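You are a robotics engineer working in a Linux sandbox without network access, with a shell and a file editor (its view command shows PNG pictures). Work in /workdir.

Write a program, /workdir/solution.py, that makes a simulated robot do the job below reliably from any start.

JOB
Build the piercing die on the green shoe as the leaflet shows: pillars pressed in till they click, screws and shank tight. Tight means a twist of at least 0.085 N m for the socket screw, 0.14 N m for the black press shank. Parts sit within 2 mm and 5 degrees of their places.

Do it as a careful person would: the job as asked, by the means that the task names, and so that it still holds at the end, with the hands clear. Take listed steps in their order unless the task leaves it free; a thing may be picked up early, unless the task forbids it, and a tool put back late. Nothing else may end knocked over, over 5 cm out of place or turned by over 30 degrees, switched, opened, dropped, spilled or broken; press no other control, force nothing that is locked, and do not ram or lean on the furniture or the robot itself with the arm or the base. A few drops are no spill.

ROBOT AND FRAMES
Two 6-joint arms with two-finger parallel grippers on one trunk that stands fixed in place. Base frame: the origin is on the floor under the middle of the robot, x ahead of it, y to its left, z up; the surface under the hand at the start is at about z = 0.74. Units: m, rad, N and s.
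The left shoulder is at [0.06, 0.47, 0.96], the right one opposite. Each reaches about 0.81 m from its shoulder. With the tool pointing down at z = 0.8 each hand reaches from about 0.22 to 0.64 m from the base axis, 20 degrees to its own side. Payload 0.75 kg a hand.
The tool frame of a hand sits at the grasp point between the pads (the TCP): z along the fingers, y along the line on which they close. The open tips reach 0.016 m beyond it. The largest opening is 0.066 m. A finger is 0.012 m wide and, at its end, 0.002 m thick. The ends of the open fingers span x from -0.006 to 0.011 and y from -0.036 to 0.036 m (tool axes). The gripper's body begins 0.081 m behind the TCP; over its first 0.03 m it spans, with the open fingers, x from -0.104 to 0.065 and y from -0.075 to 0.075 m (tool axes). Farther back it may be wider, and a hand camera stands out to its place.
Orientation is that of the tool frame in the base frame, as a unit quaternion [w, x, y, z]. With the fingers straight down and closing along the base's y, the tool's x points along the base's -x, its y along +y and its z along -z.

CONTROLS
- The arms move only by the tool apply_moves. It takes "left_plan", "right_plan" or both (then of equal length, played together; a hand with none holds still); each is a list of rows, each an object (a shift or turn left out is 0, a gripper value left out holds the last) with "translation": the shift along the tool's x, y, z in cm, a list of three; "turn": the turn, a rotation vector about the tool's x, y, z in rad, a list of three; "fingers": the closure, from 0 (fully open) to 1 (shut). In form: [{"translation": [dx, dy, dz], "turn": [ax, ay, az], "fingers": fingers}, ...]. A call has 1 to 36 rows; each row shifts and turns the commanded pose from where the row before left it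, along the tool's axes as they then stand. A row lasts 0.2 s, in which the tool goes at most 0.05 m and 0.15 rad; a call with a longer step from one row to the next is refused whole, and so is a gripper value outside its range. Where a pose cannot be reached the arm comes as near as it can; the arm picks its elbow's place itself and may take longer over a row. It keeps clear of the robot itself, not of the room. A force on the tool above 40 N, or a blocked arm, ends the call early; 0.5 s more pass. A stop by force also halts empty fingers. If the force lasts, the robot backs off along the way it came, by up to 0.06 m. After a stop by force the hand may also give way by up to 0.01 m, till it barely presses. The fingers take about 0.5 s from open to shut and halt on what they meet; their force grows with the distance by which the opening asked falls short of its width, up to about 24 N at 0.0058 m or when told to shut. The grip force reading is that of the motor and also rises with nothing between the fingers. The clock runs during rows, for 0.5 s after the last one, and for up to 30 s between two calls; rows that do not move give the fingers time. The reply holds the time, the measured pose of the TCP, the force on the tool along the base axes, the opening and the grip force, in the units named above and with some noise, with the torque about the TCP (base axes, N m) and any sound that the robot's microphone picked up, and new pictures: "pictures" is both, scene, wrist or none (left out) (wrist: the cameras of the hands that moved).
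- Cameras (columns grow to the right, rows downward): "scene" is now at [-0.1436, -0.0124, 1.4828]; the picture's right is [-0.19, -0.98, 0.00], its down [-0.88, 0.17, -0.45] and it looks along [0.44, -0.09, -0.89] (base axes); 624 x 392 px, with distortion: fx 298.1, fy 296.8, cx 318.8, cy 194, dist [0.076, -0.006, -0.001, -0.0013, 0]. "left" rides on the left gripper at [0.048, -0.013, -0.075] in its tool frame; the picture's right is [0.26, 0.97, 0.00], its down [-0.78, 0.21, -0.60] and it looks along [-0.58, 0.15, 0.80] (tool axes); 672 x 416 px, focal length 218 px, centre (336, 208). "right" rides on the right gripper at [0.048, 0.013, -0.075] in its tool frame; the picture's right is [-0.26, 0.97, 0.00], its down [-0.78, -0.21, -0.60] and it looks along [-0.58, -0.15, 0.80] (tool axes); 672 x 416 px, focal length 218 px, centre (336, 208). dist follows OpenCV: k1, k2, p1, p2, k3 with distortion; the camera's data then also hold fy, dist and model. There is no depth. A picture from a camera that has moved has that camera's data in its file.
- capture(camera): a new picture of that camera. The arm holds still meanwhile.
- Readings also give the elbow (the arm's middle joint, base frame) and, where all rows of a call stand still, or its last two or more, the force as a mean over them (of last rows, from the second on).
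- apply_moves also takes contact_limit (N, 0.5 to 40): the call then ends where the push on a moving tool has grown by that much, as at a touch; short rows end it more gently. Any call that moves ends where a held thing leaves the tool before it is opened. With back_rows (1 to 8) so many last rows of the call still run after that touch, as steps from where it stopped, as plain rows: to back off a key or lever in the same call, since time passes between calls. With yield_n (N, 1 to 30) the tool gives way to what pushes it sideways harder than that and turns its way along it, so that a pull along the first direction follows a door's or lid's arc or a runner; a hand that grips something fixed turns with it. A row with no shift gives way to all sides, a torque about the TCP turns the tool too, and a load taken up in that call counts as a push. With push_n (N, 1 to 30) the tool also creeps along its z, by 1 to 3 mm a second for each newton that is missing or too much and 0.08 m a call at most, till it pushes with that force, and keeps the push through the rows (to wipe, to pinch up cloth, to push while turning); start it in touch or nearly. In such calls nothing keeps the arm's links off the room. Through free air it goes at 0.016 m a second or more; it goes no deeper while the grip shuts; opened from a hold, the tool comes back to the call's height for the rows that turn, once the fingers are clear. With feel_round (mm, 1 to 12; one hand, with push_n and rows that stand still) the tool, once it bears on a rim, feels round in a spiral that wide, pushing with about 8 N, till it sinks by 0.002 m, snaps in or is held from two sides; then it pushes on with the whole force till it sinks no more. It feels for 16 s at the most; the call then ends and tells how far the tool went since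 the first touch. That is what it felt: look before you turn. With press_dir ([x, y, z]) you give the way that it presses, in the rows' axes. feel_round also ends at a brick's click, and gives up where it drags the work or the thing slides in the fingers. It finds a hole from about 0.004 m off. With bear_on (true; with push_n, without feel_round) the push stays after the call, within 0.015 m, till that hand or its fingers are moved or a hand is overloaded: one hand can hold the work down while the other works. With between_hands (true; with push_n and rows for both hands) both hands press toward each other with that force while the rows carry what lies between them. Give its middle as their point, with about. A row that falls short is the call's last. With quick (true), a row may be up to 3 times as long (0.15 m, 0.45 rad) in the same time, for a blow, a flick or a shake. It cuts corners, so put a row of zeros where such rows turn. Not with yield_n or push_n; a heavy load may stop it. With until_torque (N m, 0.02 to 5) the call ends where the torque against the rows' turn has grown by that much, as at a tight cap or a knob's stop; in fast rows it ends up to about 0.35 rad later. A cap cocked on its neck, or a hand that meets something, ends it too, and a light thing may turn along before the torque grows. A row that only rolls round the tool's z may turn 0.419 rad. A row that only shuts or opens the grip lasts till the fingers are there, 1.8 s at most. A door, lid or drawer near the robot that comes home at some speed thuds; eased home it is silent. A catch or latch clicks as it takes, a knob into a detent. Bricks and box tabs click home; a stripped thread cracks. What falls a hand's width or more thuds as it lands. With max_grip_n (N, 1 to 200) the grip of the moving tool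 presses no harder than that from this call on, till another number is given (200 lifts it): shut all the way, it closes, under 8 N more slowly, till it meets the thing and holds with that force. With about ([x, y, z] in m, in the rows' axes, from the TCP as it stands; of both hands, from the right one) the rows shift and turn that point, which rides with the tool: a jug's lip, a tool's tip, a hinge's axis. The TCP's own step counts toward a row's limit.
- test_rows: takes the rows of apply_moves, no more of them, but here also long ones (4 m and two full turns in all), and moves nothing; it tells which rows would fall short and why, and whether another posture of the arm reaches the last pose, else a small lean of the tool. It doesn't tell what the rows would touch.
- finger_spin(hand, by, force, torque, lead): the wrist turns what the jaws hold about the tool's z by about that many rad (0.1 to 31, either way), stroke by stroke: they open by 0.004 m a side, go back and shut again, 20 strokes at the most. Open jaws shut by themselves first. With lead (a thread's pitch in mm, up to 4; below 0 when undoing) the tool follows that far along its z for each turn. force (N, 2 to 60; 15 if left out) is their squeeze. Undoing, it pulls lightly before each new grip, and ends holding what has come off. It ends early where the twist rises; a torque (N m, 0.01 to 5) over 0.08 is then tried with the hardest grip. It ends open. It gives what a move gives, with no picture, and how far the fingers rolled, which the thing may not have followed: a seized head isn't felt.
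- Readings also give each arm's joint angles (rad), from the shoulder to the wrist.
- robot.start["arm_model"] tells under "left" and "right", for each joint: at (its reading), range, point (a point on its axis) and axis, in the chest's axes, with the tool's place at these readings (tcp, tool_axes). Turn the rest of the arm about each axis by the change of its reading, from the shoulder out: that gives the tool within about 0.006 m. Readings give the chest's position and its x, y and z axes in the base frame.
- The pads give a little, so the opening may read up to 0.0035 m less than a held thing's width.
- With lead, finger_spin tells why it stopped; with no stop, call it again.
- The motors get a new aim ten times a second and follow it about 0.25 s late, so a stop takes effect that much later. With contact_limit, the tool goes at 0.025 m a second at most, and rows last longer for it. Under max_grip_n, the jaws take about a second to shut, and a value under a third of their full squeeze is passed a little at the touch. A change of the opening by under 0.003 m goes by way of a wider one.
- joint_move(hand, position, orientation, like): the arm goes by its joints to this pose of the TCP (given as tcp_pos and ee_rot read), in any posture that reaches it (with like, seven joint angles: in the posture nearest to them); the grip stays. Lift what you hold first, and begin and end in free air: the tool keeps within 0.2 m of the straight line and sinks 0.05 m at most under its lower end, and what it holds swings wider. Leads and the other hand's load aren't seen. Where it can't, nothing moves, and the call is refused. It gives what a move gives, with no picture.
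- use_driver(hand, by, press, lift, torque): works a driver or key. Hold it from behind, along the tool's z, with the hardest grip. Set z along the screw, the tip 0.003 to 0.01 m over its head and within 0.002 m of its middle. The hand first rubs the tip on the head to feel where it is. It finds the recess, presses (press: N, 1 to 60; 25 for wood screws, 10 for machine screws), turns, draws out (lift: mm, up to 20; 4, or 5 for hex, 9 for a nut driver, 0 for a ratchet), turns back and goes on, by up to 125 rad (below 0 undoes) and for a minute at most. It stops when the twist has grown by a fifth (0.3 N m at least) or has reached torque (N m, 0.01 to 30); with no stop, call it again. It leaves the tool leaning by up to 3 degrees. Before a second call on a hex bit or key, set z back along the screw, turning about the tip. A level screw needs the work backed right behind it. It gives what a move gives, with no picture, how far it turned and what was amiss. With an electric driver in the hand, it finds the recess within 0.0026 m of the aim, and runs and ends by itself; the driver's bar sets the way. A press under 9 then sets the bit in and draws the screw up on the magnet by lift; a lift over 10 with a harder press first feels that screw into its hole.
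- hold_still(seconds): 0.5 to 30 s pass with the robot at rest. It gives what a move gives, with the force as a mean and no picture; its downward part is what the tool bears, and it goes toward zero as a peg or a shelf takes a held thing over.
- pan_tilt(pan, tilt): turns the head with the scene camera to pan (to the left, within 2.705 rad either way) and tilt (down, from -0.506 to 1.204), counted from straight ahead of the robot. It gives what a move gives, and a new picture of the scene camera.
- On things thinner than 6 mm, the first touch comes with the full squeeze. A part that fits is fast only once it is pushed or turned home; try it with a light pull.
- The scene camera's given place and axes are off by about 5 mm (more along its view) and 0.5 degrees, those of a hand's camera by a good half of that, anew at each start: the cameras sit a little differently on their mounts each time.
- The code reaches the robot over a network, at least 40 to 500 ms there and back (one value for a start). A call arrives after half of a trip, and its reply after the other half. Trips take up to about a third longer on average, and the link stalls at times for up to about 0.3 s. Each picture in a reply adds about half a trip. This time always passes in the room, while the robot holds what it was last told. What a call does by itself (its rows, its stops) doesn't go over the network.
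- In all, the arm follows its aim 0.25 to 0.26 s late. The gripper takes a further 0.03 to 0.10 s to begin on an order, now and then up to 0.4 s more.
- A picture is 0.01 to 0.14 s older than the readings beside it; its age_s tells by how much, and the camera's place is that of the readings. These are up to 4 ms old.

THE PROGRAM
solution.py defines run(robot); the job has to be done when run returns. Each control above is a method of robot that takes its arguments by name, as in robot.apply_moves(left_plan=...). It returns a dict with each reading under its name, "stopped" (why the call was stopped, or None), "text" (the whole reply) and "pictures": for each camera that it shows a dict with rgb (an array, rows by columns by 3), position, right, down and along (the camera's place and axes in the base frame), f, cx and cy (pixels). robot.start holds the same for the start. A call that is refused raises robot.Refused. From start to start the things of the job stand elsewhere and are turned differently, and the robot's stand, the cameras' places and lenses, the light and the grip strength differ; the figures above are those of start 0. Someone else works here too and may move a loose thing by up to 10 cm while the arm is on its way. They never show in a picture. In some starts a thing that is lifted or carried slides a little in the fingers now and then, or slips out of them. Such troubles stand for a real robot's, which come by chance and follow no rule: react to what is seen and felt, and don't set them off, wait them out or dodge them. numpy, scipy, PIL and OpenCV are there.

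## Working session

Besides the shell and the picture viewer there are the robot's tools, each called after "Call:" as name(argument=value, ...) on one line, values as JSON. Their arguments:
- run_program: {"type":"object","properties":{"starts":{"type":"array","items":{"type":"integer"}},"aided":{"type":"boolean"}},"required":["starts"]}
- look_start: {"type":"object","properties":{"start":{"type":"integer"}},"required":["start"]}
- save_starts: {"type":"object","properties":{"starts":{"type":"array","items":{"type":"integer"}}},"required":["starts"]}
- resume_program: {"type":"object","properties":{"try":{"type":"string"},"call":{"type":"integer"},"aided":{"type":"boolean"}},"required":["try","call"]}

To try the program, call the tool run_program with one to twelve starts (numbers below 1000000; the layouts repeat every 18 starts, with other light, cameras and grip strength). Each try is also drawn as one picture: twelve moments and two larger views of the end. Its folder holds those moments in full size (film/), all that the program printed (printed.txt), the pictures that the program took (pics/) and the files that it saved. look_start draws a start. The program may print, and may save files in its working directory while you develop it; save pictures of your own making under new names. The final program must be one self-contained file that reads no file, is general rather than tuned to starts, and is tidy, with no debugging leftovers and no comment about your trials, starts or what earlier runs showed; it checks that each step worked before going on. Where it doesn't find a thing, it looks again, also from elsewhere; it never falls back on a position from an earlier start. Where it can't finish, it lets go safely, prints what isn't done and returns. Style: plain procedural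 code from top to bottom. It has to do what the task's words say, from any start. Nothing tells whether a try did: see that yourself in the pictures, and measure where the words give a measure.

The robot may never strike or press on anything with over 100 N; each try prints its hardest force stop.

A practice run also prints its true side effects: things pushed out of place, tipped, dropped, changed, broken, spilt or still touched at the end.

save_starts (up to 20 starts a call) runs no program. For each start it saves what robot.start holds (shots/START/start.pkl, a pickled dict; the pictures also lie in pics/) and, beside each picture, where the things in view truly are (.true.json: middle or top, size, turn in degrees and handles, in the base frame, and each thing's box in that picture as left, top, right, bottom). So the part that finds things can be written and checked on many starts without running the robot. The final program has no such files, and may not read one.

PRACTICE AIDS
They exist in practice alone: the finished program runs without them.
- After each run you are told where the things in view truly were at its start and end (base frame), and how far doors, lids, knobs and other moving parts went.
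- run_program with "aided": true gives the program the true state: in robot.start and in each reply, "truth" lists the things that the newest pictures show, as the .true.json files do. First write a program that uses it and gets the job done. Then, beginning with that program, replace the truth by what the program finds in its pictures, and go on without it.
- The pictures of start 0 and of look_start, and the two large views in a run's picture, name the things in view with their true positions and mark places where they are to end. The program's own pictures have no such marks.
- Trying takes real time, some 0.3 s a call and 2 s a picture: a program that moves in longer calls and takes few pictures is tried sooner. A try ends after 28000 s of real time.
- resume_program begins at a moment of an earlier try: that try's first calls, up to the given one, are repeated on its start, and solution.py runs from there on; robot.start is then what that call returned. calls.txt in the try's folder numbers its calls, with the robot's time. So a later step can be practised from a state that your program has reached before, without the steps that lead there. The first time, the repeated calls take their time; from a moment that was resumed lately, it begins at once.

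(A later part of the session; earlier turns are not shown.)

```bash
cd /workdir; cat src/c_parts.py src/d_see.py
```

```text
# ---------------------------------------------------------------- the parts

def slab(size, colour, holes=(), mass=0.0):
    """A flat thing: its size and holes (x, y, radius) in mm; the origin is under its middle."""
    size = np.array(size) * MM
    corners = np.array([(x, y, z) for x in (-0.5, 0.5) for y in (-0.5, 0.5) for z in (0, 1)]) * size
    return dict(size=size, holes=np.reshape(holes, (-1, 3)) * MM, hull=corners, colour=colour, mass=mass)


def turned(sections, colour, mass=0.0, tip=0.0):
    """A round thing: its sections (radius, from, to) in mm above its foot; lying, its head end is tip degrees up."""
    sections = np.array(sections) * MM
    radius, length = sections[:, 0].max(), sections[:, 2].max()
    hull = [(r * np.cos(a), r * np.sin(a), z) for r, *ends in sections for z in ends for a in np.arange(8) * np.pi / 4]
    return dict(sections=sections, size=np.array([2 * radius, 2 * radius, length]), hull=np.array(hull),
                colour=colour, mass=mass, tip=tip * DEG)


def drilled(places, radius):
    return [(x, y, radius) for x, y in places]


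PILLAR_HOLES = [(-83, 0), (83, 0)]
PUNCH_HOLES = [(-49.5, 0), (-16.5, 0), (16.5, 0), (49.5, 0)]
SCREW_HOLES = [(-57, 21), (57, -21)]
DOWELS = [(-57, -21), (57, 21)]
KINDS = {
    "shoe": slab((208, 96, 22), "green", drilled(PILLAR_HOLES, 8) + drilled(SCREW_HOLES, 2.9)),
    "die plate": slab((132, 56, 11), "steel", drilled(SCREW_HOLES + DOWELS, 3.2) + drilled(PUNCH_HOLES, 2.7), 0.6),
    "stripper": slab((132, 56, 10), "dark", drilled(SCREW_HOLES + DOWELS, 3.2) + drilled(PUNCH_HOLES, 2.9), 0.55),
    "punch plate": slab((198, 42, 10), "steel", drilled(PILLAR_HOLES, 8.45) + drilled(PUNCH_HOLES, 4.45), 0.5),
    "blue plate": slab((198, 42, 10), "blue", drilled(PILLAR_HOLES, 8.4) + [(0, 0, 6)], 0.5),
    "screw": turned([(2.2, 0, 0.8), (2.9, 0.8, 28), (5, 28, 33.7)], "dark", 0.01, 4),
    "pillar": turned([(8, 0, 105), (12, 16.5, 20.5), (6.3, 105, 110)], "steel", 0.17, -2.6),
    "spring": turned([(13, 0, 46)], "red", 0.04),
    "punch": turned([(1.8, 0, 1), (2.5, 1, 21), (4, 21, 44), (6.3, 44, 54)], "steel", 0.02, 5),
    "shank": turned([(6, 0, 9.5), (12.5, 9.5, 49.5)], "dark", 0.14),
    "dowel": turned([(3, 0, 22)], "steel"),
    "rack": slab((250, 34, 40), "wood"),
    "short rest": slab((92, 160, 20), "wood"),
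    "long rest": slab((148, 160, 20), "wood"),
    "block": slab((150, 36, 26), "wood", [(-55, 0, 3.3), (-15, 0, 3.3), (40, 0, 6.3)]),
    "post": slab((33, 33, 60), "wood"),
    "key": turned([(3, 0, 22), (7, 22, 34)], "dark"),
    "handle": slab((62, 25, 26), "orange"),
    "leaflet": slab((430, 20, 300), "white"),
    "base": slab((360, 1400, 150), None),
}


def kind_of(name):
    return name.rstrip(" 1234")


def add_thing(name, T):
    things[name] = dict(KINDS[kind_of(name)], T=T)


def seat_at(x, y, z):
    return pose(np.array([x, y, z]) * MM)


def join_die(name, seat):
    """From now on this thing moves with the shoe."""
    things[name].update(seat=seat, T=things["shoe"]["T"] @ seat)


def die():
    """The shoe and all that sits on it, as one thing."""
    return dict(T=things["shoe"]["T"], members=[thing for thing in things.values() if "seat" in thing])


def on_die(T):
    """A pose given on the die, in the base frame."""
    return things["shoe"]["T"] @ T


def move_die(T):
    level = about_z(heading(T), (*T[:2, 3], TABLE))
    for thing in die()["members"]:
        thing["T"] = level @ thing["seat"]


def centre_of(thing):
    return carry(thing["T"], (0, 0, thing["size"][2] / 2))


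def lying(thing, middle, yaw):
    """The pose of a round thing that lies on the table with its head toward yaw."""
    T = about_z(yaw, (*middle, 0)) @ about_y(np.pi / 2 - thing["tip"]) @ pose((0, 0, -thing["size"][2] / 2))
    return raised(T, TABLE - carry(T, thing["hull"])[:, 2].min())


def distance(thing, points):
    """About how far points are from a thing's surface; below 0 inside it."""
    p = carry(inv(thing["T"]), points)
    if "sections" not in thing:
        return (abs(p - thing["size"] * [0, 0, 0.5]) - thing["size"] / 2).max(-1)
    out, z = np.hypot(p[..., 0], p[..., 1]), p[..., 2]
    return np.min([np.maximum(out - radius, np.maximum(low - z, z - high)) for radius, low, high in thing["sections"]], 0)


# ---------------------------------------------------------------- seeing

CAMERA = {"left": pose((0.048, -0.013, -0.075), np.array([-31.13, -23.96, 72.4]) * DEG),
          "right": pose((0.048, 0.013, -0.075), np.array([-25.67, -33.38, 100.8]) * DEG)}
FINGER = np.array([(-5, 0, 16), (3, 8, 14), (8, 0, 16), (11, 33, -26), (8, 4, -23), (-30, 7, -53), (20, 14, -42),
                   (7, 42, -19), (6, 9, -41), (25, 31, -44), (29, 10, -70), (22, 25, -71), (-28, 31, -72)]) * MM
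random = np.random.default_rng(0)


def camera_of(view):
    arm = arms[view["hand"]]
    return forward(view["hand"], view["q"] + arm["offset"])[0] @ arm["mount"]


def project(view, points):
    """Pixels of points given in the camera's frame."""
    return points[..., :2] / np.maximum(points[..., 2:], 1e-3) * view["f"] + view["centre"]


def free_pixels(view, margin=2):
    """Where the picture is not covered by the hand's own fingers."""
    free = np.ones(view["rgb"].shape[:2], np.uint8)
    for side in (-1, 1):
        finger = (FINGER + [0, view["opening"] / 2, 0]) * [1, side, 1]
        corners = project(view, carry(inv(arms[view["hand"]]["mount"]), finger)).clip(-3000, 3000)
        for piece in (corners[:6], corners[4:]):
            cv2.fillConvexPoly(free, cv2.convexHull(piece.round().astype(np.int32)), 0)
    free[370:] = 0
    return cv2.erode(free, np.ones((2 * margin + 1,) * 2, np.uint8))


def ground_points(view, pixels, height):
    """Where the rays through pixels meet a level plane."""
    T = camera_of(view)
    rays = np.c_[(pixels - view["centre"]) / view["f"], np.ones(len(pixels))] @ T[:3, :3].T
    return T[:2, 3] + rays[:, :2] * (height - T[2, 3]) / np.minimum(rays[:, 2:], -1e-3)


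def colour_map(view, colour):
    """How much each pixel has a colour (0 to 1), judged against the table in the same picture."""
    light = np.log(cv2.GaussianBlur(view["rgb"], (0, 0), 0.7).astype(np.float32) + 6)
    rows, columns = np.nonzero(free_pixels(view)[::8, ::8])
    x, y = ground_points(view, np.c_[columns, rows] * 8.0, TABLE).T
    table = light[::8, ::8][rows, columns][(x > 0.2) & (x < 0.7) & (abs(y) < 0.48)]
    table = table[(abs(table[:, 0] - table[:, 1]) < 0.25) & (table[:, 1] - table[:, 2] > 0.08)]
    if len(table) > 50:
        view["table"] = np.median(table, axis=0)
    red, green, blue = cv2.split(light - view["table"].astype(np.float32))
    warm, cool = red - green, blue - green

    def above(value, limit, width):
        return np.clip((value - limit) / width + 0.5, 0, 1)

    if colour == "green":
        return above(-warm, 0.3, 0.2) * above(-cool, -0.42, 0.1)
    if colour == "blue":
        return above(cool, 0.55, 0.2)
    if colour == "red":
        return above(warm, 0.55, 0.2) * above(cool, -0.05, 0.15)
    if colour == "orange":
        return above(warm, 0.45, 0.2) * above(-cool, 0.2, 0.15)
    if colour == "wood":
        return above(warm, 0.13, 0.1) * above(-warm, -0.5, 0.1)
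    if colour == "white":
        return above(green, 0.2, 0.15) * above(cool, 0.08, 0.08)
    if colour == "dark":
        return above(-green, 0.25, 0.3) * above(cool, 0.08, 0.1) * above(-abs(warm), -0.22, 0.1)
    if colour == "table":
        return above(-abs(cool), -0.1, 0.06) * above(-abs(warm), -0.11, 0.06)
    return above(cool, 0.11, 0.1) * above(-abs(warm), -0.17, 0.08)


def hides(thing, points, eye):
    """Which points a thing hides from the eye; both are given in the thing's frame."""
    rays = eye - points
    rays[abs(rays) < 1e-9] = 1e-9
    start = 1.2 * MM / np.linalg.norm(rays, axis=1)
    if "sections" not in thing:
        high = thing["size"] * [0.5, 0.5, 1] - 0.05 * MM
        a, b = (np.r_[-high[:2], 0.05 * MM] - points) / rays, (high - points) / rays
        return np.maximum(np.minimum(a, b).max(1), start) < np.minimum(np.maximum(a, b).min(1), 1)
    nearest = -(points[:, :2] * rays[:, :2]).sum(1) / (rays[:, :2] ** 2).sum(1)
    hidden = np.zeros(len(points), bool)
    for radius, low, high in thing["sections"]:
        a, b = (low - points[:, 2]) / rays[:, 2], (high - points[:, 2]) / rays[:, 2]
        first, last = np.maximum(np.minimum(a, b), start), np.minimum(np.maximum(a, b), 1)
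        spot = points[:, :2] + np.clip(nearest, first, last)[:, None] * rays[:, :2]
        hidden |= (first < last) & (np.hypot(*spot.T) < radius - 0.05 * MM)
    return hidden


def outline(thing, eye, spacing):
    """Points on the edges that a thing shows to the eye, with the edges' directions."""
    def line(a, b):
        length = np.linalg.norm(np.subtract(b, a))
        count = int(length / spacing) + 1
        along = np.subtract(b, a) / length
        return a + np.outer((np.arange(count) + 0.5) * length / count, along), np.tile(along, (count, 1))

    def ring(x, y, z, radius):
        count = max(10, int(8 * radius / spacing))
        angle = np.arange(count) * 2 * np.pi / count
        c, s = np.cos(angle), np.sin(angle)
        return np.c_[x + radius * c, y + radius * s, z + 0 * c], np.c_[-s, c, 0 * c]

    members = thing.get("members", [dict(thing, seat=np.eye(4))])
    if "members" in thing:
        edges = []
        for member in members:
            points, directions = outline(member, carry(inv(member["seat"]), eye), spacing)
            edges.append((carry(member["seat"], points), directions @ member["seat"][:3, :3].T))
    elif "sections" in thing:
        edges = []
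        for radius, low, high in thing["sections"]:
            edges += [ring(0, 0, z, radius) for z in (low, high)]
            spread = np.arccos(min(1, radius / (np.hypot(*eye[:2]) + 1e-9)))
            for angle in np.arctan2(eye[1], eye[0]) + np.array([-spread, spread]):
                x, y = radius * np.cos(angle), radius * np.sin(angle)
                edges.append(line((x, y, low), (x, y, high)))
    else:
        x, y, top = thing["size"] * [0.5, 0.5, 1]
        corners = [(-x, -y), (x, -y), (x, y), (-x, y)]
        edges = [line((*corners[k - 1], z), (*corners[k], z)) for k in range(4) for z in (0, top)]
        edges += [ring(hx, hy, top, radius) for hx, hy, radius in thing["holes"]]
    points, directions = np.vstack([e[0] for e in edges]), np.vstack([e[1] for e in edges])
    for member in members:
        back = inv(member["seat"])
        shown = ~hides(member, carry(back, points), carry(back, eye))
        points, directions = points[shown], directions[shown]
    return points, directions


def visible_edges(view, thing, T, free):
    """A thing's edge pixels if it stood at T (camera frame), their normals, and how they shift with its pose."""
    eye = inv(T)[:3, 3]
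    points, directions = outline(thing, eye, 3 * np.linalg.norm(eye) / view["f"])
    seen = carry(T, points)
    pixels = project(view, seen)
    keep = (seen[:, 2] > 0.02) & (pixels > 3).all(1) & (pixels < np.array(free.shape[::-1]) - 4).all(1)
    keep[keep] = free[tuple(pixels[keep, ::-1].round().astype(int).T)] > 0
    camera = camera_of(view)
    for other in things.values():
        if keep.any() and not any(other is member for member in thing.get("members", [thing])):
            back = inv(other["T"]) @ camera
            keep[keep] = ~hides(other, carry(back, seen[keep]), back[:3, 3])
    points, directions, seen, pixels = points[keep], directions[keep], seen[keep], pixels[keep]
    shift = np.zeros((len(points), 2, 3))
    shift[:, 0, 0] = shift[:, 1, 1] = 1
    shift[:, :, 2] = -seen[:, :2] / seen[:, 2:]
    shift = (shift * view["f"] / seen[:, 2:, None]) @ T[:3, :3]
    along = np.einsum("nij,nj->ni", shift, directions)
    normals = along[:, ::-1] * [1, -1] / (np.linalg.norm(along, axis=1, keepdims=True) + 1e-9)
    return pixels, normals, np.concatenate([shift, np.cross(points[:, None], shift)], axis=2)


def gradients(view):
    smooth = cv2.GaussianBlur(np.sqrt(view["rgb"].astype(np.float32) / 255 + 0.02), (0, 0), 0.7)
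    return cv2.Sobel(smooth, cv2.CV_32F, 1, 0) / 8, cv2.Sobel(smooth, cv2.CV_32F, 0, 1) / 8


def search_edges(slopes, free, pixels, normals, shift, spread):
    """The pose step, within its likely spread, that lays the most edge points on edges running their way."""
    steps = random.multivariate_normal(np.zeros(6), 1.5 * spread, 1200, method="eigh")
    flat = shift.reshape(-1, 6).T
    margin = abs(steps[:100] @ flat).max() + 8
    low = np.maximum(pixels.min(0) - margin, 0).astype(int)
    window = np.s_[low[1]:int(pixels[:, 1].max() + margin), low[0]:int(pixels[:, 0].max() + margin)]
    gx, gy = slopes[0][window], slopes[1][window]
    xx, yy, xy = ((a * b) @ np.ones(3, np.float32) for a, b in ((gx, gx), (gy, gy), (gx, gy)))
    maps = []
    for angle in np.arange(8) * np.pi / 8:
        c, s = float(np.cos(angle)), float(np.sin(angle))
        across = c * c * xx + s * s * yy + 2 * c * s * xy
        maps.append(across / (4 * (xx + yy) - 3 * across + 0.012 ** 2) * free[window])
    facing = np.round(np.arctan2(normals[:, 1], normals[:, 0]) * 8 / np.pi).astype(int) % 8
    stiffness, sway = np.linalg.inv(spread), flat @ flat.T / len(pixels)
    for blur, scatters in ((7, (4, 2.5)), (3, (2, 1.2)), (1, (0.8, 0.5))):
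        if blur > margin - 6:
            continue
        disc = cv2.getStructuringElement(cv2.MORPH_ELLIPSE, (blur, blur))
        wide = np.array([cv2.GaussianBlur(cv2.dilate(m, disc), (0, 0), 0.3 + 0.35 * blur) for m in maps])
        for scatter in scatters:
            at = np.rint(pixels - low + (steps @ flat).reshape(len(steps), -1, 2)).astype(np.int32)
            score = wide[facing, at[..., 1].clip(0, wide.shape[1] - 1), at[..., 0].clip(0, wide.shape[2] - 1)].mean(1)
            best = steps[np.argsort(0.004 * ((steps @ stiffness) * steps).sum(1) - score)[:25]]
            near = np.linalg.inv(stiffness + 4 * sway / scatter ** 2)
            steps = np.vstack([best, np.repeat(best, 16, 0) + random.multivariate_normal(np.zeros(6), near, 400, method="eigh")])
    return steps[0]


def nearest_edges(slopes, pixels, normals, reach):
    """How far along its normal each point is from an edge, and how strong that edge is."""
    offsets = np.arange(-reach, reach + 0.01, 0.5)
    profile = 0
    for aside in (-1, 0, 1):
        at = (pixels + aside * normals[:, ::-1] * [-1, 1])[:, None] + offsets[:, None] * normals[:, None]
        for axis in (0, 1):
            profile = profile + cv2.remap(slopes[axis], at.astype(np.float32), None, cv2.INTER_CUBIC) * normals[:, None, axis:axis + 1]
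    profile = np.linalg.norm(profile, axis=2) / 3
    middle = profile[:, 1:-1]
    peaks = (middle >= profile[:, :-2]) * (middle > profile[:, 2:]) * np.sqrt(middle) * np.exp(-1.4 * (offsets[1:-1] / reach) ** 2)
    index, rows = peaks.argmax(1) + 1, np.arange(len(pixels))
    before, peak, after = (profile[rows, index + k] for k in (-1, 0, 1))
    fine = np.clip(0.25 * (before - after) / np.minimum(before - 2 * peak + after, -1e-9), -0.5, 0.5)
    return offsets[index] + fine, peak * (peaks.max(1) > 0)


def fit(view, thing, spread, guess=None):
    """Lay a thing's edges on a picture. spread is the covariance of its pose, in its own frame.

    Returns its pose, the share of its edges that were found, their number and the information gained."""
    camera, free = camera_of(view), free_pixels(view)
    guess = thing["T"] if guess is None else guess
    start, step = inv(camera) @ guess, np.zeros(6)
    nothing = dict(T=guess, score=0.0, count=0)
    pixels, normals, shift = visible_edges(view, thing, start, free)
    if len(pixels) < 12:
        return nothing
    slopes, stiffness = gradients(view), np.linalg.inv(spread)
    if np.einsum("nij,jk,nik->n", shift, spread, shift).mean() > 1.2 ** 2:
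        thin = slice(None, None, len(pixels) // 200 + 1)
        step = search_edges(slopes, free, pixels[thin], normals[thin], shift[thin], spread)
    for reach, scale in ((4, 1.5), (3, 1.0), (2.5, 0.6), (2.5, 0.5)):
        pixels, normals, shift = visible_edges(view, thing, start @ nudge(step), free)
        if len(pixels) < 12:
            return nothing
        offsets, strength = nearest_edges(slopes, pixels, normals, reach)
        A, change = np.einsum("ni,nij->nj", normals, shift), np.zeros(6)
        for _ in range(4):
            weight = strength ** 2 / (strength ** 2 + 0.012 ** 2) / (1 + ((offsets - A @ change) / scale) ** 2) ** 2
            information = A.T @ (weight[:, None] * A)
            change = np.linalg.solve(information + stiffness, A.T @ (weight * offsets) - stiffness @ step)
        step = twist(nudge(step) @ nudge(change))
    found = strength ** 2 / (strength ** 2 + 0.008 ** 2) / (1 + (offsets - A @ change) ** 4)
    return dict(T=guess @ nudge(step), score=found.mean(), count=len(pixels), information=information)


def spread_of(shift, height, tilt, yaw, T=np.eye(4)):
    """A pose covariance in the frame T, from deviations on the table in mm and degrees."""
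    R = np.kron(np.eye(2), T[:3, :3])
    return R.T @ np.diag(np.array([shift * MM, shift * MM, height * MM, tilt * DEG, tilt * DEG, yaw * DEG]) ** 2) @ R


def locate(views, thing, T, spread, count=3):
    """Fit a thing in the views that show most of it. Returns its pose and the share of its edges found."""
    shown = [len(visible_edges(view, thing, inv(camera_of(view)) @ T, free_pixels(view))[0]) for view in views]
    scores = []
    for index in np.argsort(shown)[::-1][:count]:
        result = fit(views[index], thing, spread, T)
        if result["count"]:
            scores.append(result["score"])
        if result["score"] > 0.45:
            T = result["T"]
            spread = np.linalg.inv(np.linalg.inv(spread) + 0.3 * result["information"]) + spread_of(0.5, 0.3, 0.1, 0.1)
    return T, np.mean(scores) if scores else 0.0
```

```bash
cd /workdir; cat src/e_map.py
```

```text
# ---------------------------------------------------------------- calibration and the map of the table

CELL, CORNER, CELLS = 0.0025, np.array([0.15, -0.65]), (280, 520)
LEAFLET_LEAN = 25 * DEG
PLATES = ("die plate", "stripper", "punch plate", "blue plate")
SMALL_PARTS = (["spring 1", "spring 2"], ["shank"], ["screw 1", "screw 2"])
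RACK = {"pillar 1": (-100, 23.5), "pillar 2": (-45, 23.5),
        "punch 1": (0, 10), "punch 2": (36, 10), "punch 3": (72, 10), "punch 4": (108, 10)}
table_top = {}


def calibrate(sightings):
    """Find the joints' offsets, the cameras' seats and the slabs' places that best explain the sightings."""
    names = sorted({name for _, name, _, _ in sightings})
    prior = np.array([1.0, 0.5, 0.5, 2.5, 2.5, 3.0] * np.array(DEG)).tolist() + [3 * MM] * 3 + [0.3 * DEG] * 3
    for round_ in range(8):
        H = np.diag(np.r_[np.tile(prior, 2) ** -2.0, np.ones(3 * len(names))])
        state = [np.r_[arms[hand]["offset"], twist(inv(CAMERA[hand]) @ arms[hand]["mount"])] for hand in HANDS]
        g = -H @ np.r_[np.concatenate(state), np.zeros(3 * len(names))]
        for view, name, seen, information in sightings:
            hand, T = view["hand"], things[name]["T"]
            tool, J = forward(hand, view["q"] + arms[hand]["offset"])
            camera = tool @ arms[hand]["mount"]
            A = np.zeros((6, len(g)))
            first = 12 * HANDS.index(hand)
            for column, origin, motion in ((first, tool, J), (first + 6, camera, np.kron(np.eye(2), camera[:3, :3]))):
                slide = motion[:3] + np.cross(motion[3:].T, T[:3, 3] - origin[:3, 3]).T
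                A[:, column:column + 6] = -np.vstack([T[:3, :3].T @ slide, T[:3, :3].T @ motion[3:]])
            A[[0, 1, 5], 24 + 3 * names.index(name) + np.arange(3)] = 1
            error = twist(inv(T) @ camera @ seen)
            W = np.linalg.inv(np.linalg.inv(information + np.eye(6)) + spread_of(0.25, 0.25, 0.08, 0.08))
            if round_ > 2:
                W /= 1 + error @ W @ error / 12
            H += A.T @ W @ A
            g += A.T @ W @ error
        step = np.linalg.solve(H, g)
        for hand, d in zip(HANDS, step[:24].reshape(2, 12)):
            arms[hand]["offset"] = arms[hand]["offset"] + d[:6]
            arms[hand]["mount"] = arms[hand]["mount"] @ nudge(d[6:])
        for name, (x, y, yaw) in zip(names, step[24:].reshape(-1, 3)):
            things[name]["T"] = things[name]["T"] @ about_z(yaw, (x, y, 0))
    return np.linalg.inv(H)


def sighting(view, name, spread, guess=None):
    result = fit(view, things[name], spread, guess)
    if result["score"] > 0.55 and result["count"] > 40:
        return [(view, name, inv(camera_of(view)) @ result["T"], result["information"])]
    return []


def shoe_guess(view):
    """The shoe's pose from its green patch, where a picture shows the whole of it."""
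    green = (colour_map(view, "green") > 0.5).astype(np.uint8) * free_pixels(view, 12)
    contours = cv2.findContours(green, cv2.RETR_EXTERNAL, cv2.CHAIN_APPROX_NONE)[0]
    for contour in sorted(contours, key=cv2.contourArea, reverse=True)[:2]:
        rim = ground_points(view, contour[:, 0].astype(float), TABLE + 0.016)
        middle, (length, width), angle = cv2.minAreaRect(rim.astype(np.float32))
        if width > length:
            length, width, angle = width, length, angle + 90
        if 0.19 < length < 0.25 and 0.085 < width < 0.13:
            return about_z((angle % 180 - 180) * DEG, (*middle, TABLE))
    return None


def open_pixels(view, known):
    """Where the picture shows neither the fingers nor any of the known things."""
    free, back = free_pixels(view), inv(camera_of(view))
    for thing in known:
        corners = carry(back @ thing["T"], thing["hull"])
        behind = corners[:, 2] < 0.01
        a, b = corners[~behind][:, None], corners[behind][None]
        cuts = a + (b - a) * (a[..., 2:] - 0.01) / (a[..., 2:] - b[..., 2:])
        corners = np.vstack([corners[~behind], cuts.reshape(-1, 3)])
        if len(corners):
            hull = cv2.convexHull(project(view, corners).round().astype(np.int32))
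            cv2.fillConvexPoly(free, hull, 0)
            cv2.polylines(free, [hull], True, 0, 3)
    return free


def sifted(views, colour, known=None):
    """The views with two more layers: where they show this colour, and where they show anything not yet known."""
    if known is None:
        known = [thing for name, thing in things.items() if name != "leaflet" or colour == "steel"]
    masks = [open_pixels(view, known) * np.uint8(255) for view in views]
    return [dict(view, layers=cv2.merge([(colour_map(view, colour) * mask).astype(np.uint8), mask]))
            for view, mask in zip(views, masks)]


def ground_map(views, heights):
    """How much each cell of the table has the sifted colour at these heights, as a mean over the views that see it."""
    x, y = np.meshgrid(np.arange(CELLS[0], dtype=np.float32), np.arange(CELLS[1], dtype=np.float32))
    total, weights = np.zeros_like(x), np.full_like(x, 500.0)
    for view in views:
        lens = np.array([[view["f"], 0, view["centre"][0]], [0, view["f"], view["centre"][1]], [0, 0, 1]])
        for height in heights:
            H = lens @ inv(camera_of(view))[:3] @ [[CELL, 0, CORNER[0]], [0, CELL, CORNER[1]], [0, 0, height], [0, 0, 1]]
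            found, seen = cv2.split(cv2.warpPerspective(view["layers"], H, CELLS, flags=cv2.INTER_LINEAR | cv2.WARP_INVERSE_MAP))
            depth = float(H[2, 0]) * x + float(H[2, 1]) * y + float(H[2, 2])
            weight = (depth > 0.04) / (depth ** 2 + 0.15 ** 2) / len(heights)
            total += weight * found
            weights += weight * seen
    return total / weights


def cover(views, thing, T):
    """By how many pixels a round thing at T covers more of the sifted colour than of anything else."""
    total = 0
    for view in views:
        corners, shape = carry(inv(camera_of(view)) @ T, thing["hull"]), np.zeros(view["rgb"].shape[:2], np.uint8)
        if corners[:, 2].min() > 0.04:
            for section in project(view, corners).reshape(-1, 16, 2):
                cv2.fillConvexPoly(shape, cv2.convexHull((section * 8).astype(np.int32)), 1, shift=3)
            total += view["layers"][shape > 0].sum(0) @ [1, -0.5] / 255
    return total


def patches(layer, length, width, row=(0,)):
    """Where on the table a patch of this size, or a row of them, stands out of a ground map: middles and directions."""
    span = length + np.ptp(row)
    cells = int(np.hypot(span, width) / 2 / CELL) + 6
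    x, y = np.meshgrid(*[np.arange(-cells, cells + 1) * CELL] * 2)
    best, direction = np.zeros_like(layer), np.zeros_like(layer)
    for yaw in np.linspace(-np.pi, 0, 1 if span == width else int(min(45, 300 * span + 6)), endpoint=False):
        c, s = np.cos(yaw), np.sin(yaw)
        along = np.min([abs(c * x + s * y - at) for at in row], 0)
        beyond = np.maximum(along - length / 2, abs(c * y - s * x) - width / 2)
        inside, ring = beyond < 0, (beyond > 0.002) & (beyond < 0.01)
        contrast = cv2.filter2D(layer, -1, inside / inside.sum() - ring / ring.sum())
        direction[contrast > best] = yaw
        best = np.maximum(best, contrast)
    found, least = [], 0.12
    while len(found) < 6:
        _, contrast, _, (column, row) = cv2.minMaxLoc(best)
        if contrast < least:
            break
        middle = CORNER + CELL * np.array([column, row])
        if on_table(middle, 0.01):
            found.append((middle, float(direction[row, column])))
            least = max(least, 0.55 * contrast)
        cv2.circle(best, (column, row), int(max(span / 2, 0.018) / CELL), 0, -1)
    return found


def on_table(point, margin=0.0):
    """Whether a point lies on the table, and not behind the leaflet."""
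    along, behind, _ = carry(inv(things["leaflet"]["T"]), (*point[:2], TABLE))
    inside = cv2.pointPolygonTest(table_top["rim"], (float(point[0]), float(point[1])), True)
    return inside > margin and (behind < -margin or abs(along) > 0.21)


def candidates(views, kind, way, floor):
    """Poses in which the pictures show a kind of thing "upright", "lying" or "upside down", with their scores."""
    thing = KINDS[kind]
    length, width, height = thing["size"]

    def located(T, yaw, count=3):
        return locate(views, thing, T, spread_of(2 + 15 * length, 0.7, 0.3, yaw, T), count)

    if "sections" not in thing:
        return [located(about_z(yaw, (*middle, floor)), 2.5)
                for middle, yaw in patches(ground_map(views, [floor + height]), length, width)]
    if way == "lying":
        return [max((located(raised(lying(thing, middle, yaw + turn), floor - TABLE), 6, 6) for turn in (0, np.pi)),
                    key=lambda entry: cover(views, thing, entry[0]))
                for middle, yaw in patches(ground_map(views, [floor + width / 2]), height, 0.7 * width)]
    layer = ground_map(views, floor + height * np.array([0.35, 0.65, 0.9]))
    flip = about_y(np.pi, (0, 0, height)) if way == "upside down" and len(thing["sections"]) > 1 else np.eye(4)
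    return [located(pose((*middle, floor)) @ flip, 0.01) for middle, _ in patches(layer, 0.7 * width, 0.7 * width)]


def find(views, names, floor=TABLE):
    """Put those of the named things, all of one shape, on the map that are not on it yet."""
    kind, found = kind_of(names[0]), []
    missing = [name for name in names if name not in things]
    views = sifted(views, KINDS[kind]["colour"])
    for way, enough in (("upright", 0.62), ("lying", 0.62), ("upside down", 0.54)):
        if missing and (way == "upright" or "sections" in KINDS[kind]):
            found = sorted(found + candidates(views, kind, way, floor), key=lambda entry: -entry[1])
        for T, score in found:
            middle = centre_of(dict(KINDS[kind], T=T))
            if missing and score > enough and all(distance(other, middle) > 0.003 for other in things.values()):
                add_thing(missing.pop(0), T)
    if missing:
        raise Trouble("not seen: " + ", ".join(missing))


def brightness(views, T):
    """How bright the top of a plate is against the table."""
    values = []
    for view in views:
        spot = carry(inv(camera_of(view)) @ T, (0, 0.014, 0.01))
        column, row = project(view, spot).round().astype(int)
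        if 0 <= row < view["rgb"].shape[0] and 0 <= column < view["rgb"].shape[1] and free_pixels(view)[row, column]:
            values.append(np.log(view["rgb"][row, column, 1] + 6.0) - view["table"][1])
    return np.median(values)


def leaflet_pose(views):
    """The leaflet leans back from the long near edge of the white patch behind the shoe."""
    white = (ground_map(sifted(views, "white"), [TABLE + 0.002]) > 0.6).astype(np.uint8)
    shoe = np.round((things["shoe"]["T"][:2, 3] - CORNER) / CELL).astype(int)
    behind = np.zeros_like(white)
    behind[max(shoe[1] - 130, 0):shoe[1] + 130, shoe[0] + 30:] = 1
    contours = cv2.findContours(cv2.morphologyEx(white * behind, cv2.MORPH_OPEN, np.ones((9, 3))),
                                cv2.RETR_EXTERNAL, cv2.CHAIN_APPROX_NONE)[0]
    rim = [contour for contour in contours if len(contour) > 40]
    if not rim:
        raise Trouble("the leaflet was not seen")
    rim = CORNER + CELL * cv2.approxPolyDP(cv2.convexHull(np.vstack(rim)), 2, True)[:, 0]
    a, b = min(zip(rim, np.roll(rim, 1, 0)), key=lambda edge: -(edge[0] - edge[1])[1] ** 2 + (edge[0] + edge[1])[0] / 2)
    yaw = np.arctan((a - b)[0] / (b - a)[1]) - np.pi / 2
    return about_z(yaw, (*(a + b) / 2, TABLE)) @ pose(turn=(-LEAFLET_LEAN, 0, 0)) @ pose((0, 0.008, 0))


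def calibrate_on(views, names, spread):
    sightings = [entry for view in views for name in names for entry in sighting(view, name, spread)]
    calibrate(sightings)
    move_die(things["shoe"]["T"])


def map_shoe(views):
    """Find the shoe and get a first calibration from it."""
    sightings = []
    for view in views:
        guess = shoe_guess(view)
        if guess is not None:
            add_thing("shoe", guess)
            sightings += sighting(view, "shoe", spread_of(6, 8, 3, 2))
    if len({view["hand"] for view, *_ in sightings}) < 2 or len(sightings) < 5:
        raise Trouble("the shoe was not seen")
    calibrate(sightings)
    join_die("shoe", np.eye(4))
    for number, (x, y) in enumerate(DOWELS, 1):
        add_thing(f"dowel {number}", np.eye(4))
        join_die(f"dowel {number}", seat_at(x, y, 22))
    calibrate_on(views, ["shoe"], spread_of(2, 2, 0.7, 0.7))


def map_table(views):
    add_thing("leaflet", leaflet_pose(views))
    bare = cv2.morphologyEx((ground_map(sifted(views, "table"), [TABLE]) > 0.6).astype(np.uint8), cv2.MORPH_OPEN, np.ones((7, 7)))
    rim = max(cv2.findContours(bare, cv2.RETR_EXTERNAL, cv2.CHAIN_APPROX_NONE)[0], key=cv2.contourArea)
    rim = CORNER + CELL * cv2.convexHull(rim)
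    rim[..., 0] = np.minimum(rim[..., 0], things["leaflet"]["T"][0, 3] + 0.08)
    table_top["rim"] = rim.astype(np.float32)


def map_plates(views):
    """Find the four plates on their rests and finish the calibration with them."""
    for names in (["blue plate"], ["punch plate"], ["die plate", "stripper"]):
        find(views, names, TABLE + 0.02)
    poses = sorted((things[name]["T"] for name in ("stripper", "die plate")), key=lambda T: brightness(views, T))
    things["stripper"]["T"], things["die plate"]["T"] = poses
    for name in PLATES:
        things[name]["T"] = about_z(heading(things[name]["T"]), (*things[name]["T"][:2, 3], TABLE + 0.02))
    for spread in (spread_of(3, 2, 0.7, 1), spread_of(1, 1, 0.4, 0.4)):
        calibrate_on(views, ("shoe",) + PLATES, spread)
    for rest, pair in (("short rest", PLATES[:2]), ("long rest", PLATES[2:])):
        A, B = (things[name]["T"] for name in pair)
        add_thing(rest, about_z(heading(A), (*(A + B)[:2, 3] / 2, TABLE)))
        things[pair[0]]["home"], things[pair[1]]["home"] = A, B


def map_rack(views):
    """Find the rack, with its pillars and punches, by the row of the punches' heads."""
    seats = {"rack": np.eye(4)} | {name: seat_at(along, 0, height) for name, (along, height) in RACK.items()}
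    rack = dict(members=[dict(KINDS[kind_of(name)], seat=seat) for name, seat in seats.items()])
    heads = ground_map(sifted(views, "steel"), [TABLE + 0.063])
    for middle, yaw in patches(heads, 0.011, 0.011, (-0.054, -0.018, 0.018, 0.054)):
        guesses = [about_z(yaw + turn, (*middle, TABLE)) @ seat_at(-54, 0, 0) for turn in (0, np.pi)]
        T, score = max((locate(views, rack, T, spread_of(3, 0.5, 0.2, 2)) for T in guesses), key=lambda entry: entry[1])
        if score > 0.54:
            for name, seat in seats.items():
                add_thing(name, about_z(heading(T), (*T[:2, 3], TABLE)) @ seat)
                things[name]["home"] = things[name]["T"]
            return
    raise Trouble("the rack was not seen")


def map_block(views):
    """Find the hex key by its handle, and the block that runs from its foot."""
    handles = patches(ground_map(sifted(views, "orange"), [TABLE + 0.114]), 0.06, 0.02)
    if not handles:
        raise Trouble("the hex key was not seen")
    bare = ground_map(sifted(views, "table"), [TABLE + 0.02])
    spots = [[(x, y, 0) for x in np.linspace(-0.07, 0.06, 27) for y in (-aside, aside)] for aside in (0.008, 0.03)]

    def contrast(T):
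        cells = np.clip((carry(T, spots)[..., :2] - CORNER) / CELL + 0.5, 0, np.array(CELLS) - 1).astype(int)
        inside, beside = bare[cells[..., 1], cells[..., 0]]
        return beside.mean() - inside.mean()

    middle, yaw = handles[0]
    T = max((about_z(way, (*middle, TABLE)) @ seat_at(-107, 0, 0) for way in np.arange(0, 2 * np.pi, 0.03)), key=contrast)
    add_thing("block", locate(views, KINDS["block"], T, spread_of(4, 0.5, 0.2, 3))[0])
    add_thing("post", things["block"]["T"] @ seat_at(107, 0, 0))
    add_thing("key", things["post"]["T"] @ seat_at(0, 0, 60))
    add_thing("handle", about_z(yaw, carry(things["post"]["T"], (0, 0, 0.094))))


def map_small_parts(views):
    for names in SMALL_PARTS:
        find(views, names)


# ---------------------------------------------------------------- finding a fallen part

LEVELS = 56
GREYS = ("steel", "dark", "white", None)


def footprints():
    """Two maps of the table: how many cells high things stand on it, and where it reaches, up to the leaflet."""
    def cells(points):
        return cv2.convexHull(((points[..., :2] - CORNER) / CELL).round().astype(np.int32))

    heights, area = np.zeros((2, *CELLS[::-1]), np.float32)
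    hulls = [carry(thing["T"], thing["hull"]) for name, thing in things.items() if name not in ("leaflet", "base")]
    for hull in sorted(hulls, key=lambda hull: hull[:, 2].max()):
        cv2.fillConvexPoly(heights, cells(hull), (hull[:, 2].max() - TABLE) / CELL)
    cv2.fillConvexPoly(area, cells(table_top["rim"]), 1)
    behind = carry(things["leaflet"]["T"], [(x, y, 0) for x in (-0.23, 0.23) for y in (-0.02, 0.3)])
    return heights, cv2.fillConvexPoly(area, cells(behind), 0)


def filling(thing):
    """Points spread through a thing, counted from its middle."""
    length, width, height = thing["size"]
    if "sections" not in thing:
        return np.array([(x * length, y * width, 0) for x in np.linspace(-0.48, 0.48, 13) for y in np.linspace(-0.45, 0.45, 6)])
    return np.array([(0.7 * radius * np.cos(angle), 0.7 * radius * np.sin(angle), z - height / 2)
                     for radius, low, high in thing["sections"] for z in np.arange(low + 0.5 * MM, high, height / 16)
                     for angle in np.arange(4) * np.pi / 2 + 300 * z])


def fullest_pose(grid, heights, thing):
    """The pose in which a thing fills most of a grid's colour and rests on something; and how much it fills."""
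    points, round_ = filling(thing), "sections" in thing
    cells = np.argwhere(grid >= 0.5 * grid.max())
    odds = grid[tuple(cells.T)].astype(float) ** 4 + 1e-9
    middles = np.r_[CORNER, TABLE] + CELL * cells[random.choice(len(cells), 8000, p=odds / odds.sum()), ::-1]
    angles = random.normal(size=(8000, 3)) * [0.35 * (not round_), 0.15 * (not round_), 3]
    if round_:
        ways = [0, np.pi / 2 - thing["tip"], np.pi * (len(thing["sections"]) > 1)]
        angles[:, 1] = random.choice(ways, 8000, p=[0.1, 0.8, 0.1])
    turns = Rotation.from_euler("xyz", angles)
    for scale in 0.7 ** np.arange(10):
        R = turns.as_matrix()
        x, y, z = np.rint((middles[:, None] + points @ R.transpose(0, 2, 1) - np.r_[CORNER, TABLE]) / CELL).astype(int).T
        x, y = x.clip(0, CELLS[0] - 1), y.clip(0, CELLS[1] - 1)
        unlikely = np.maximum(-z.min(0), 0) + np.maximum((z - heights[y, x]).min(0) - 3, 0)
        scores = grid[z.clip(0, len(grid) - 1), y, x].mean(0) - 0.05 * unlikely - np.maximum(0.7 - R[:, 2, 2], 0) * (not round_)
        best = np.repeat(np.argsort(-scores)[:80], 20)
        noise = scale * random.normal(size=(1600, 6)) * (np.arange(1600) % 20 > 0)[:, None]
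        middles = middles[best] + 0.1 * thing["size"].max() * noise[:, :3]
        turns = Rotation.from_rotvec(0.25 * noise[:, 3:] * [not round_, not round_, 1]) * turns[best]
    return pose(middles[0], turns[0].as_rotvec()) @ pose((0, 0, -thing["size"][2] / 2)), scores.max()


def fallen_poses(views, thing, apart):
    """Poses in which the pictures show a thing, apart from all others or anywhere, scored by colour and by edges."""
    colour, round_, cells = thing["colour"], "sections" in thing, int(thing["size"].max() / CELL / 2)
    alike = [other for other in things.values() if other["colour"] == colour or {other["colour"], colour} <= set(GREYS)]
    views, (heights, area) = sifted(views, colour, None if apart else alike * round_), footprints()
    if apart:
        area *= cv2.dilate(heights, np.ones((11, 11))) == 0
    grid = np.array([ground_map(views, [TABLE + CELL * level]) for level in range(2 * cells + 2 if apart else LEVELS)])
    grid = area * (grid - [cv2.GaussianBlur(layer, (0, 0), thing["size"][1] / CELL) for layer in grid])
    level = np.arange(len(grid))[:, None, None]
    grid *= (level >= heights * round_) & (level < cv2.dilate(heights, np.ones((cells, cells))) + 2 * cells * round_ + 12)
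    found = []
    for _ in range(6):
        T, filled = fullest_pose(grid, heights, thing)
        column, row = ((centre_of(dict(thing, T=T))[:2] - CORNER) / CELL).astype(int)
        grid[:, max(row - cells // 2, 0):row + cells // 2, max(column - cells // 2, 0):column + cells // 2] *= 0.3
        lowest = carry(T, thing["hull"])[:, 2].min() - TABLE
        settled = round_ and lowest < 0.006
        if filled > 0.25:
            T = raised(T, -lowest * settled)
            T, score = locate(views, thing, T, spread_of(3, *((0.7, 0.3) if settled else (3, 4)), 4, T), 6)
            found.append((T, score + 0.4 * (filled - 0.3)))
    return found
```

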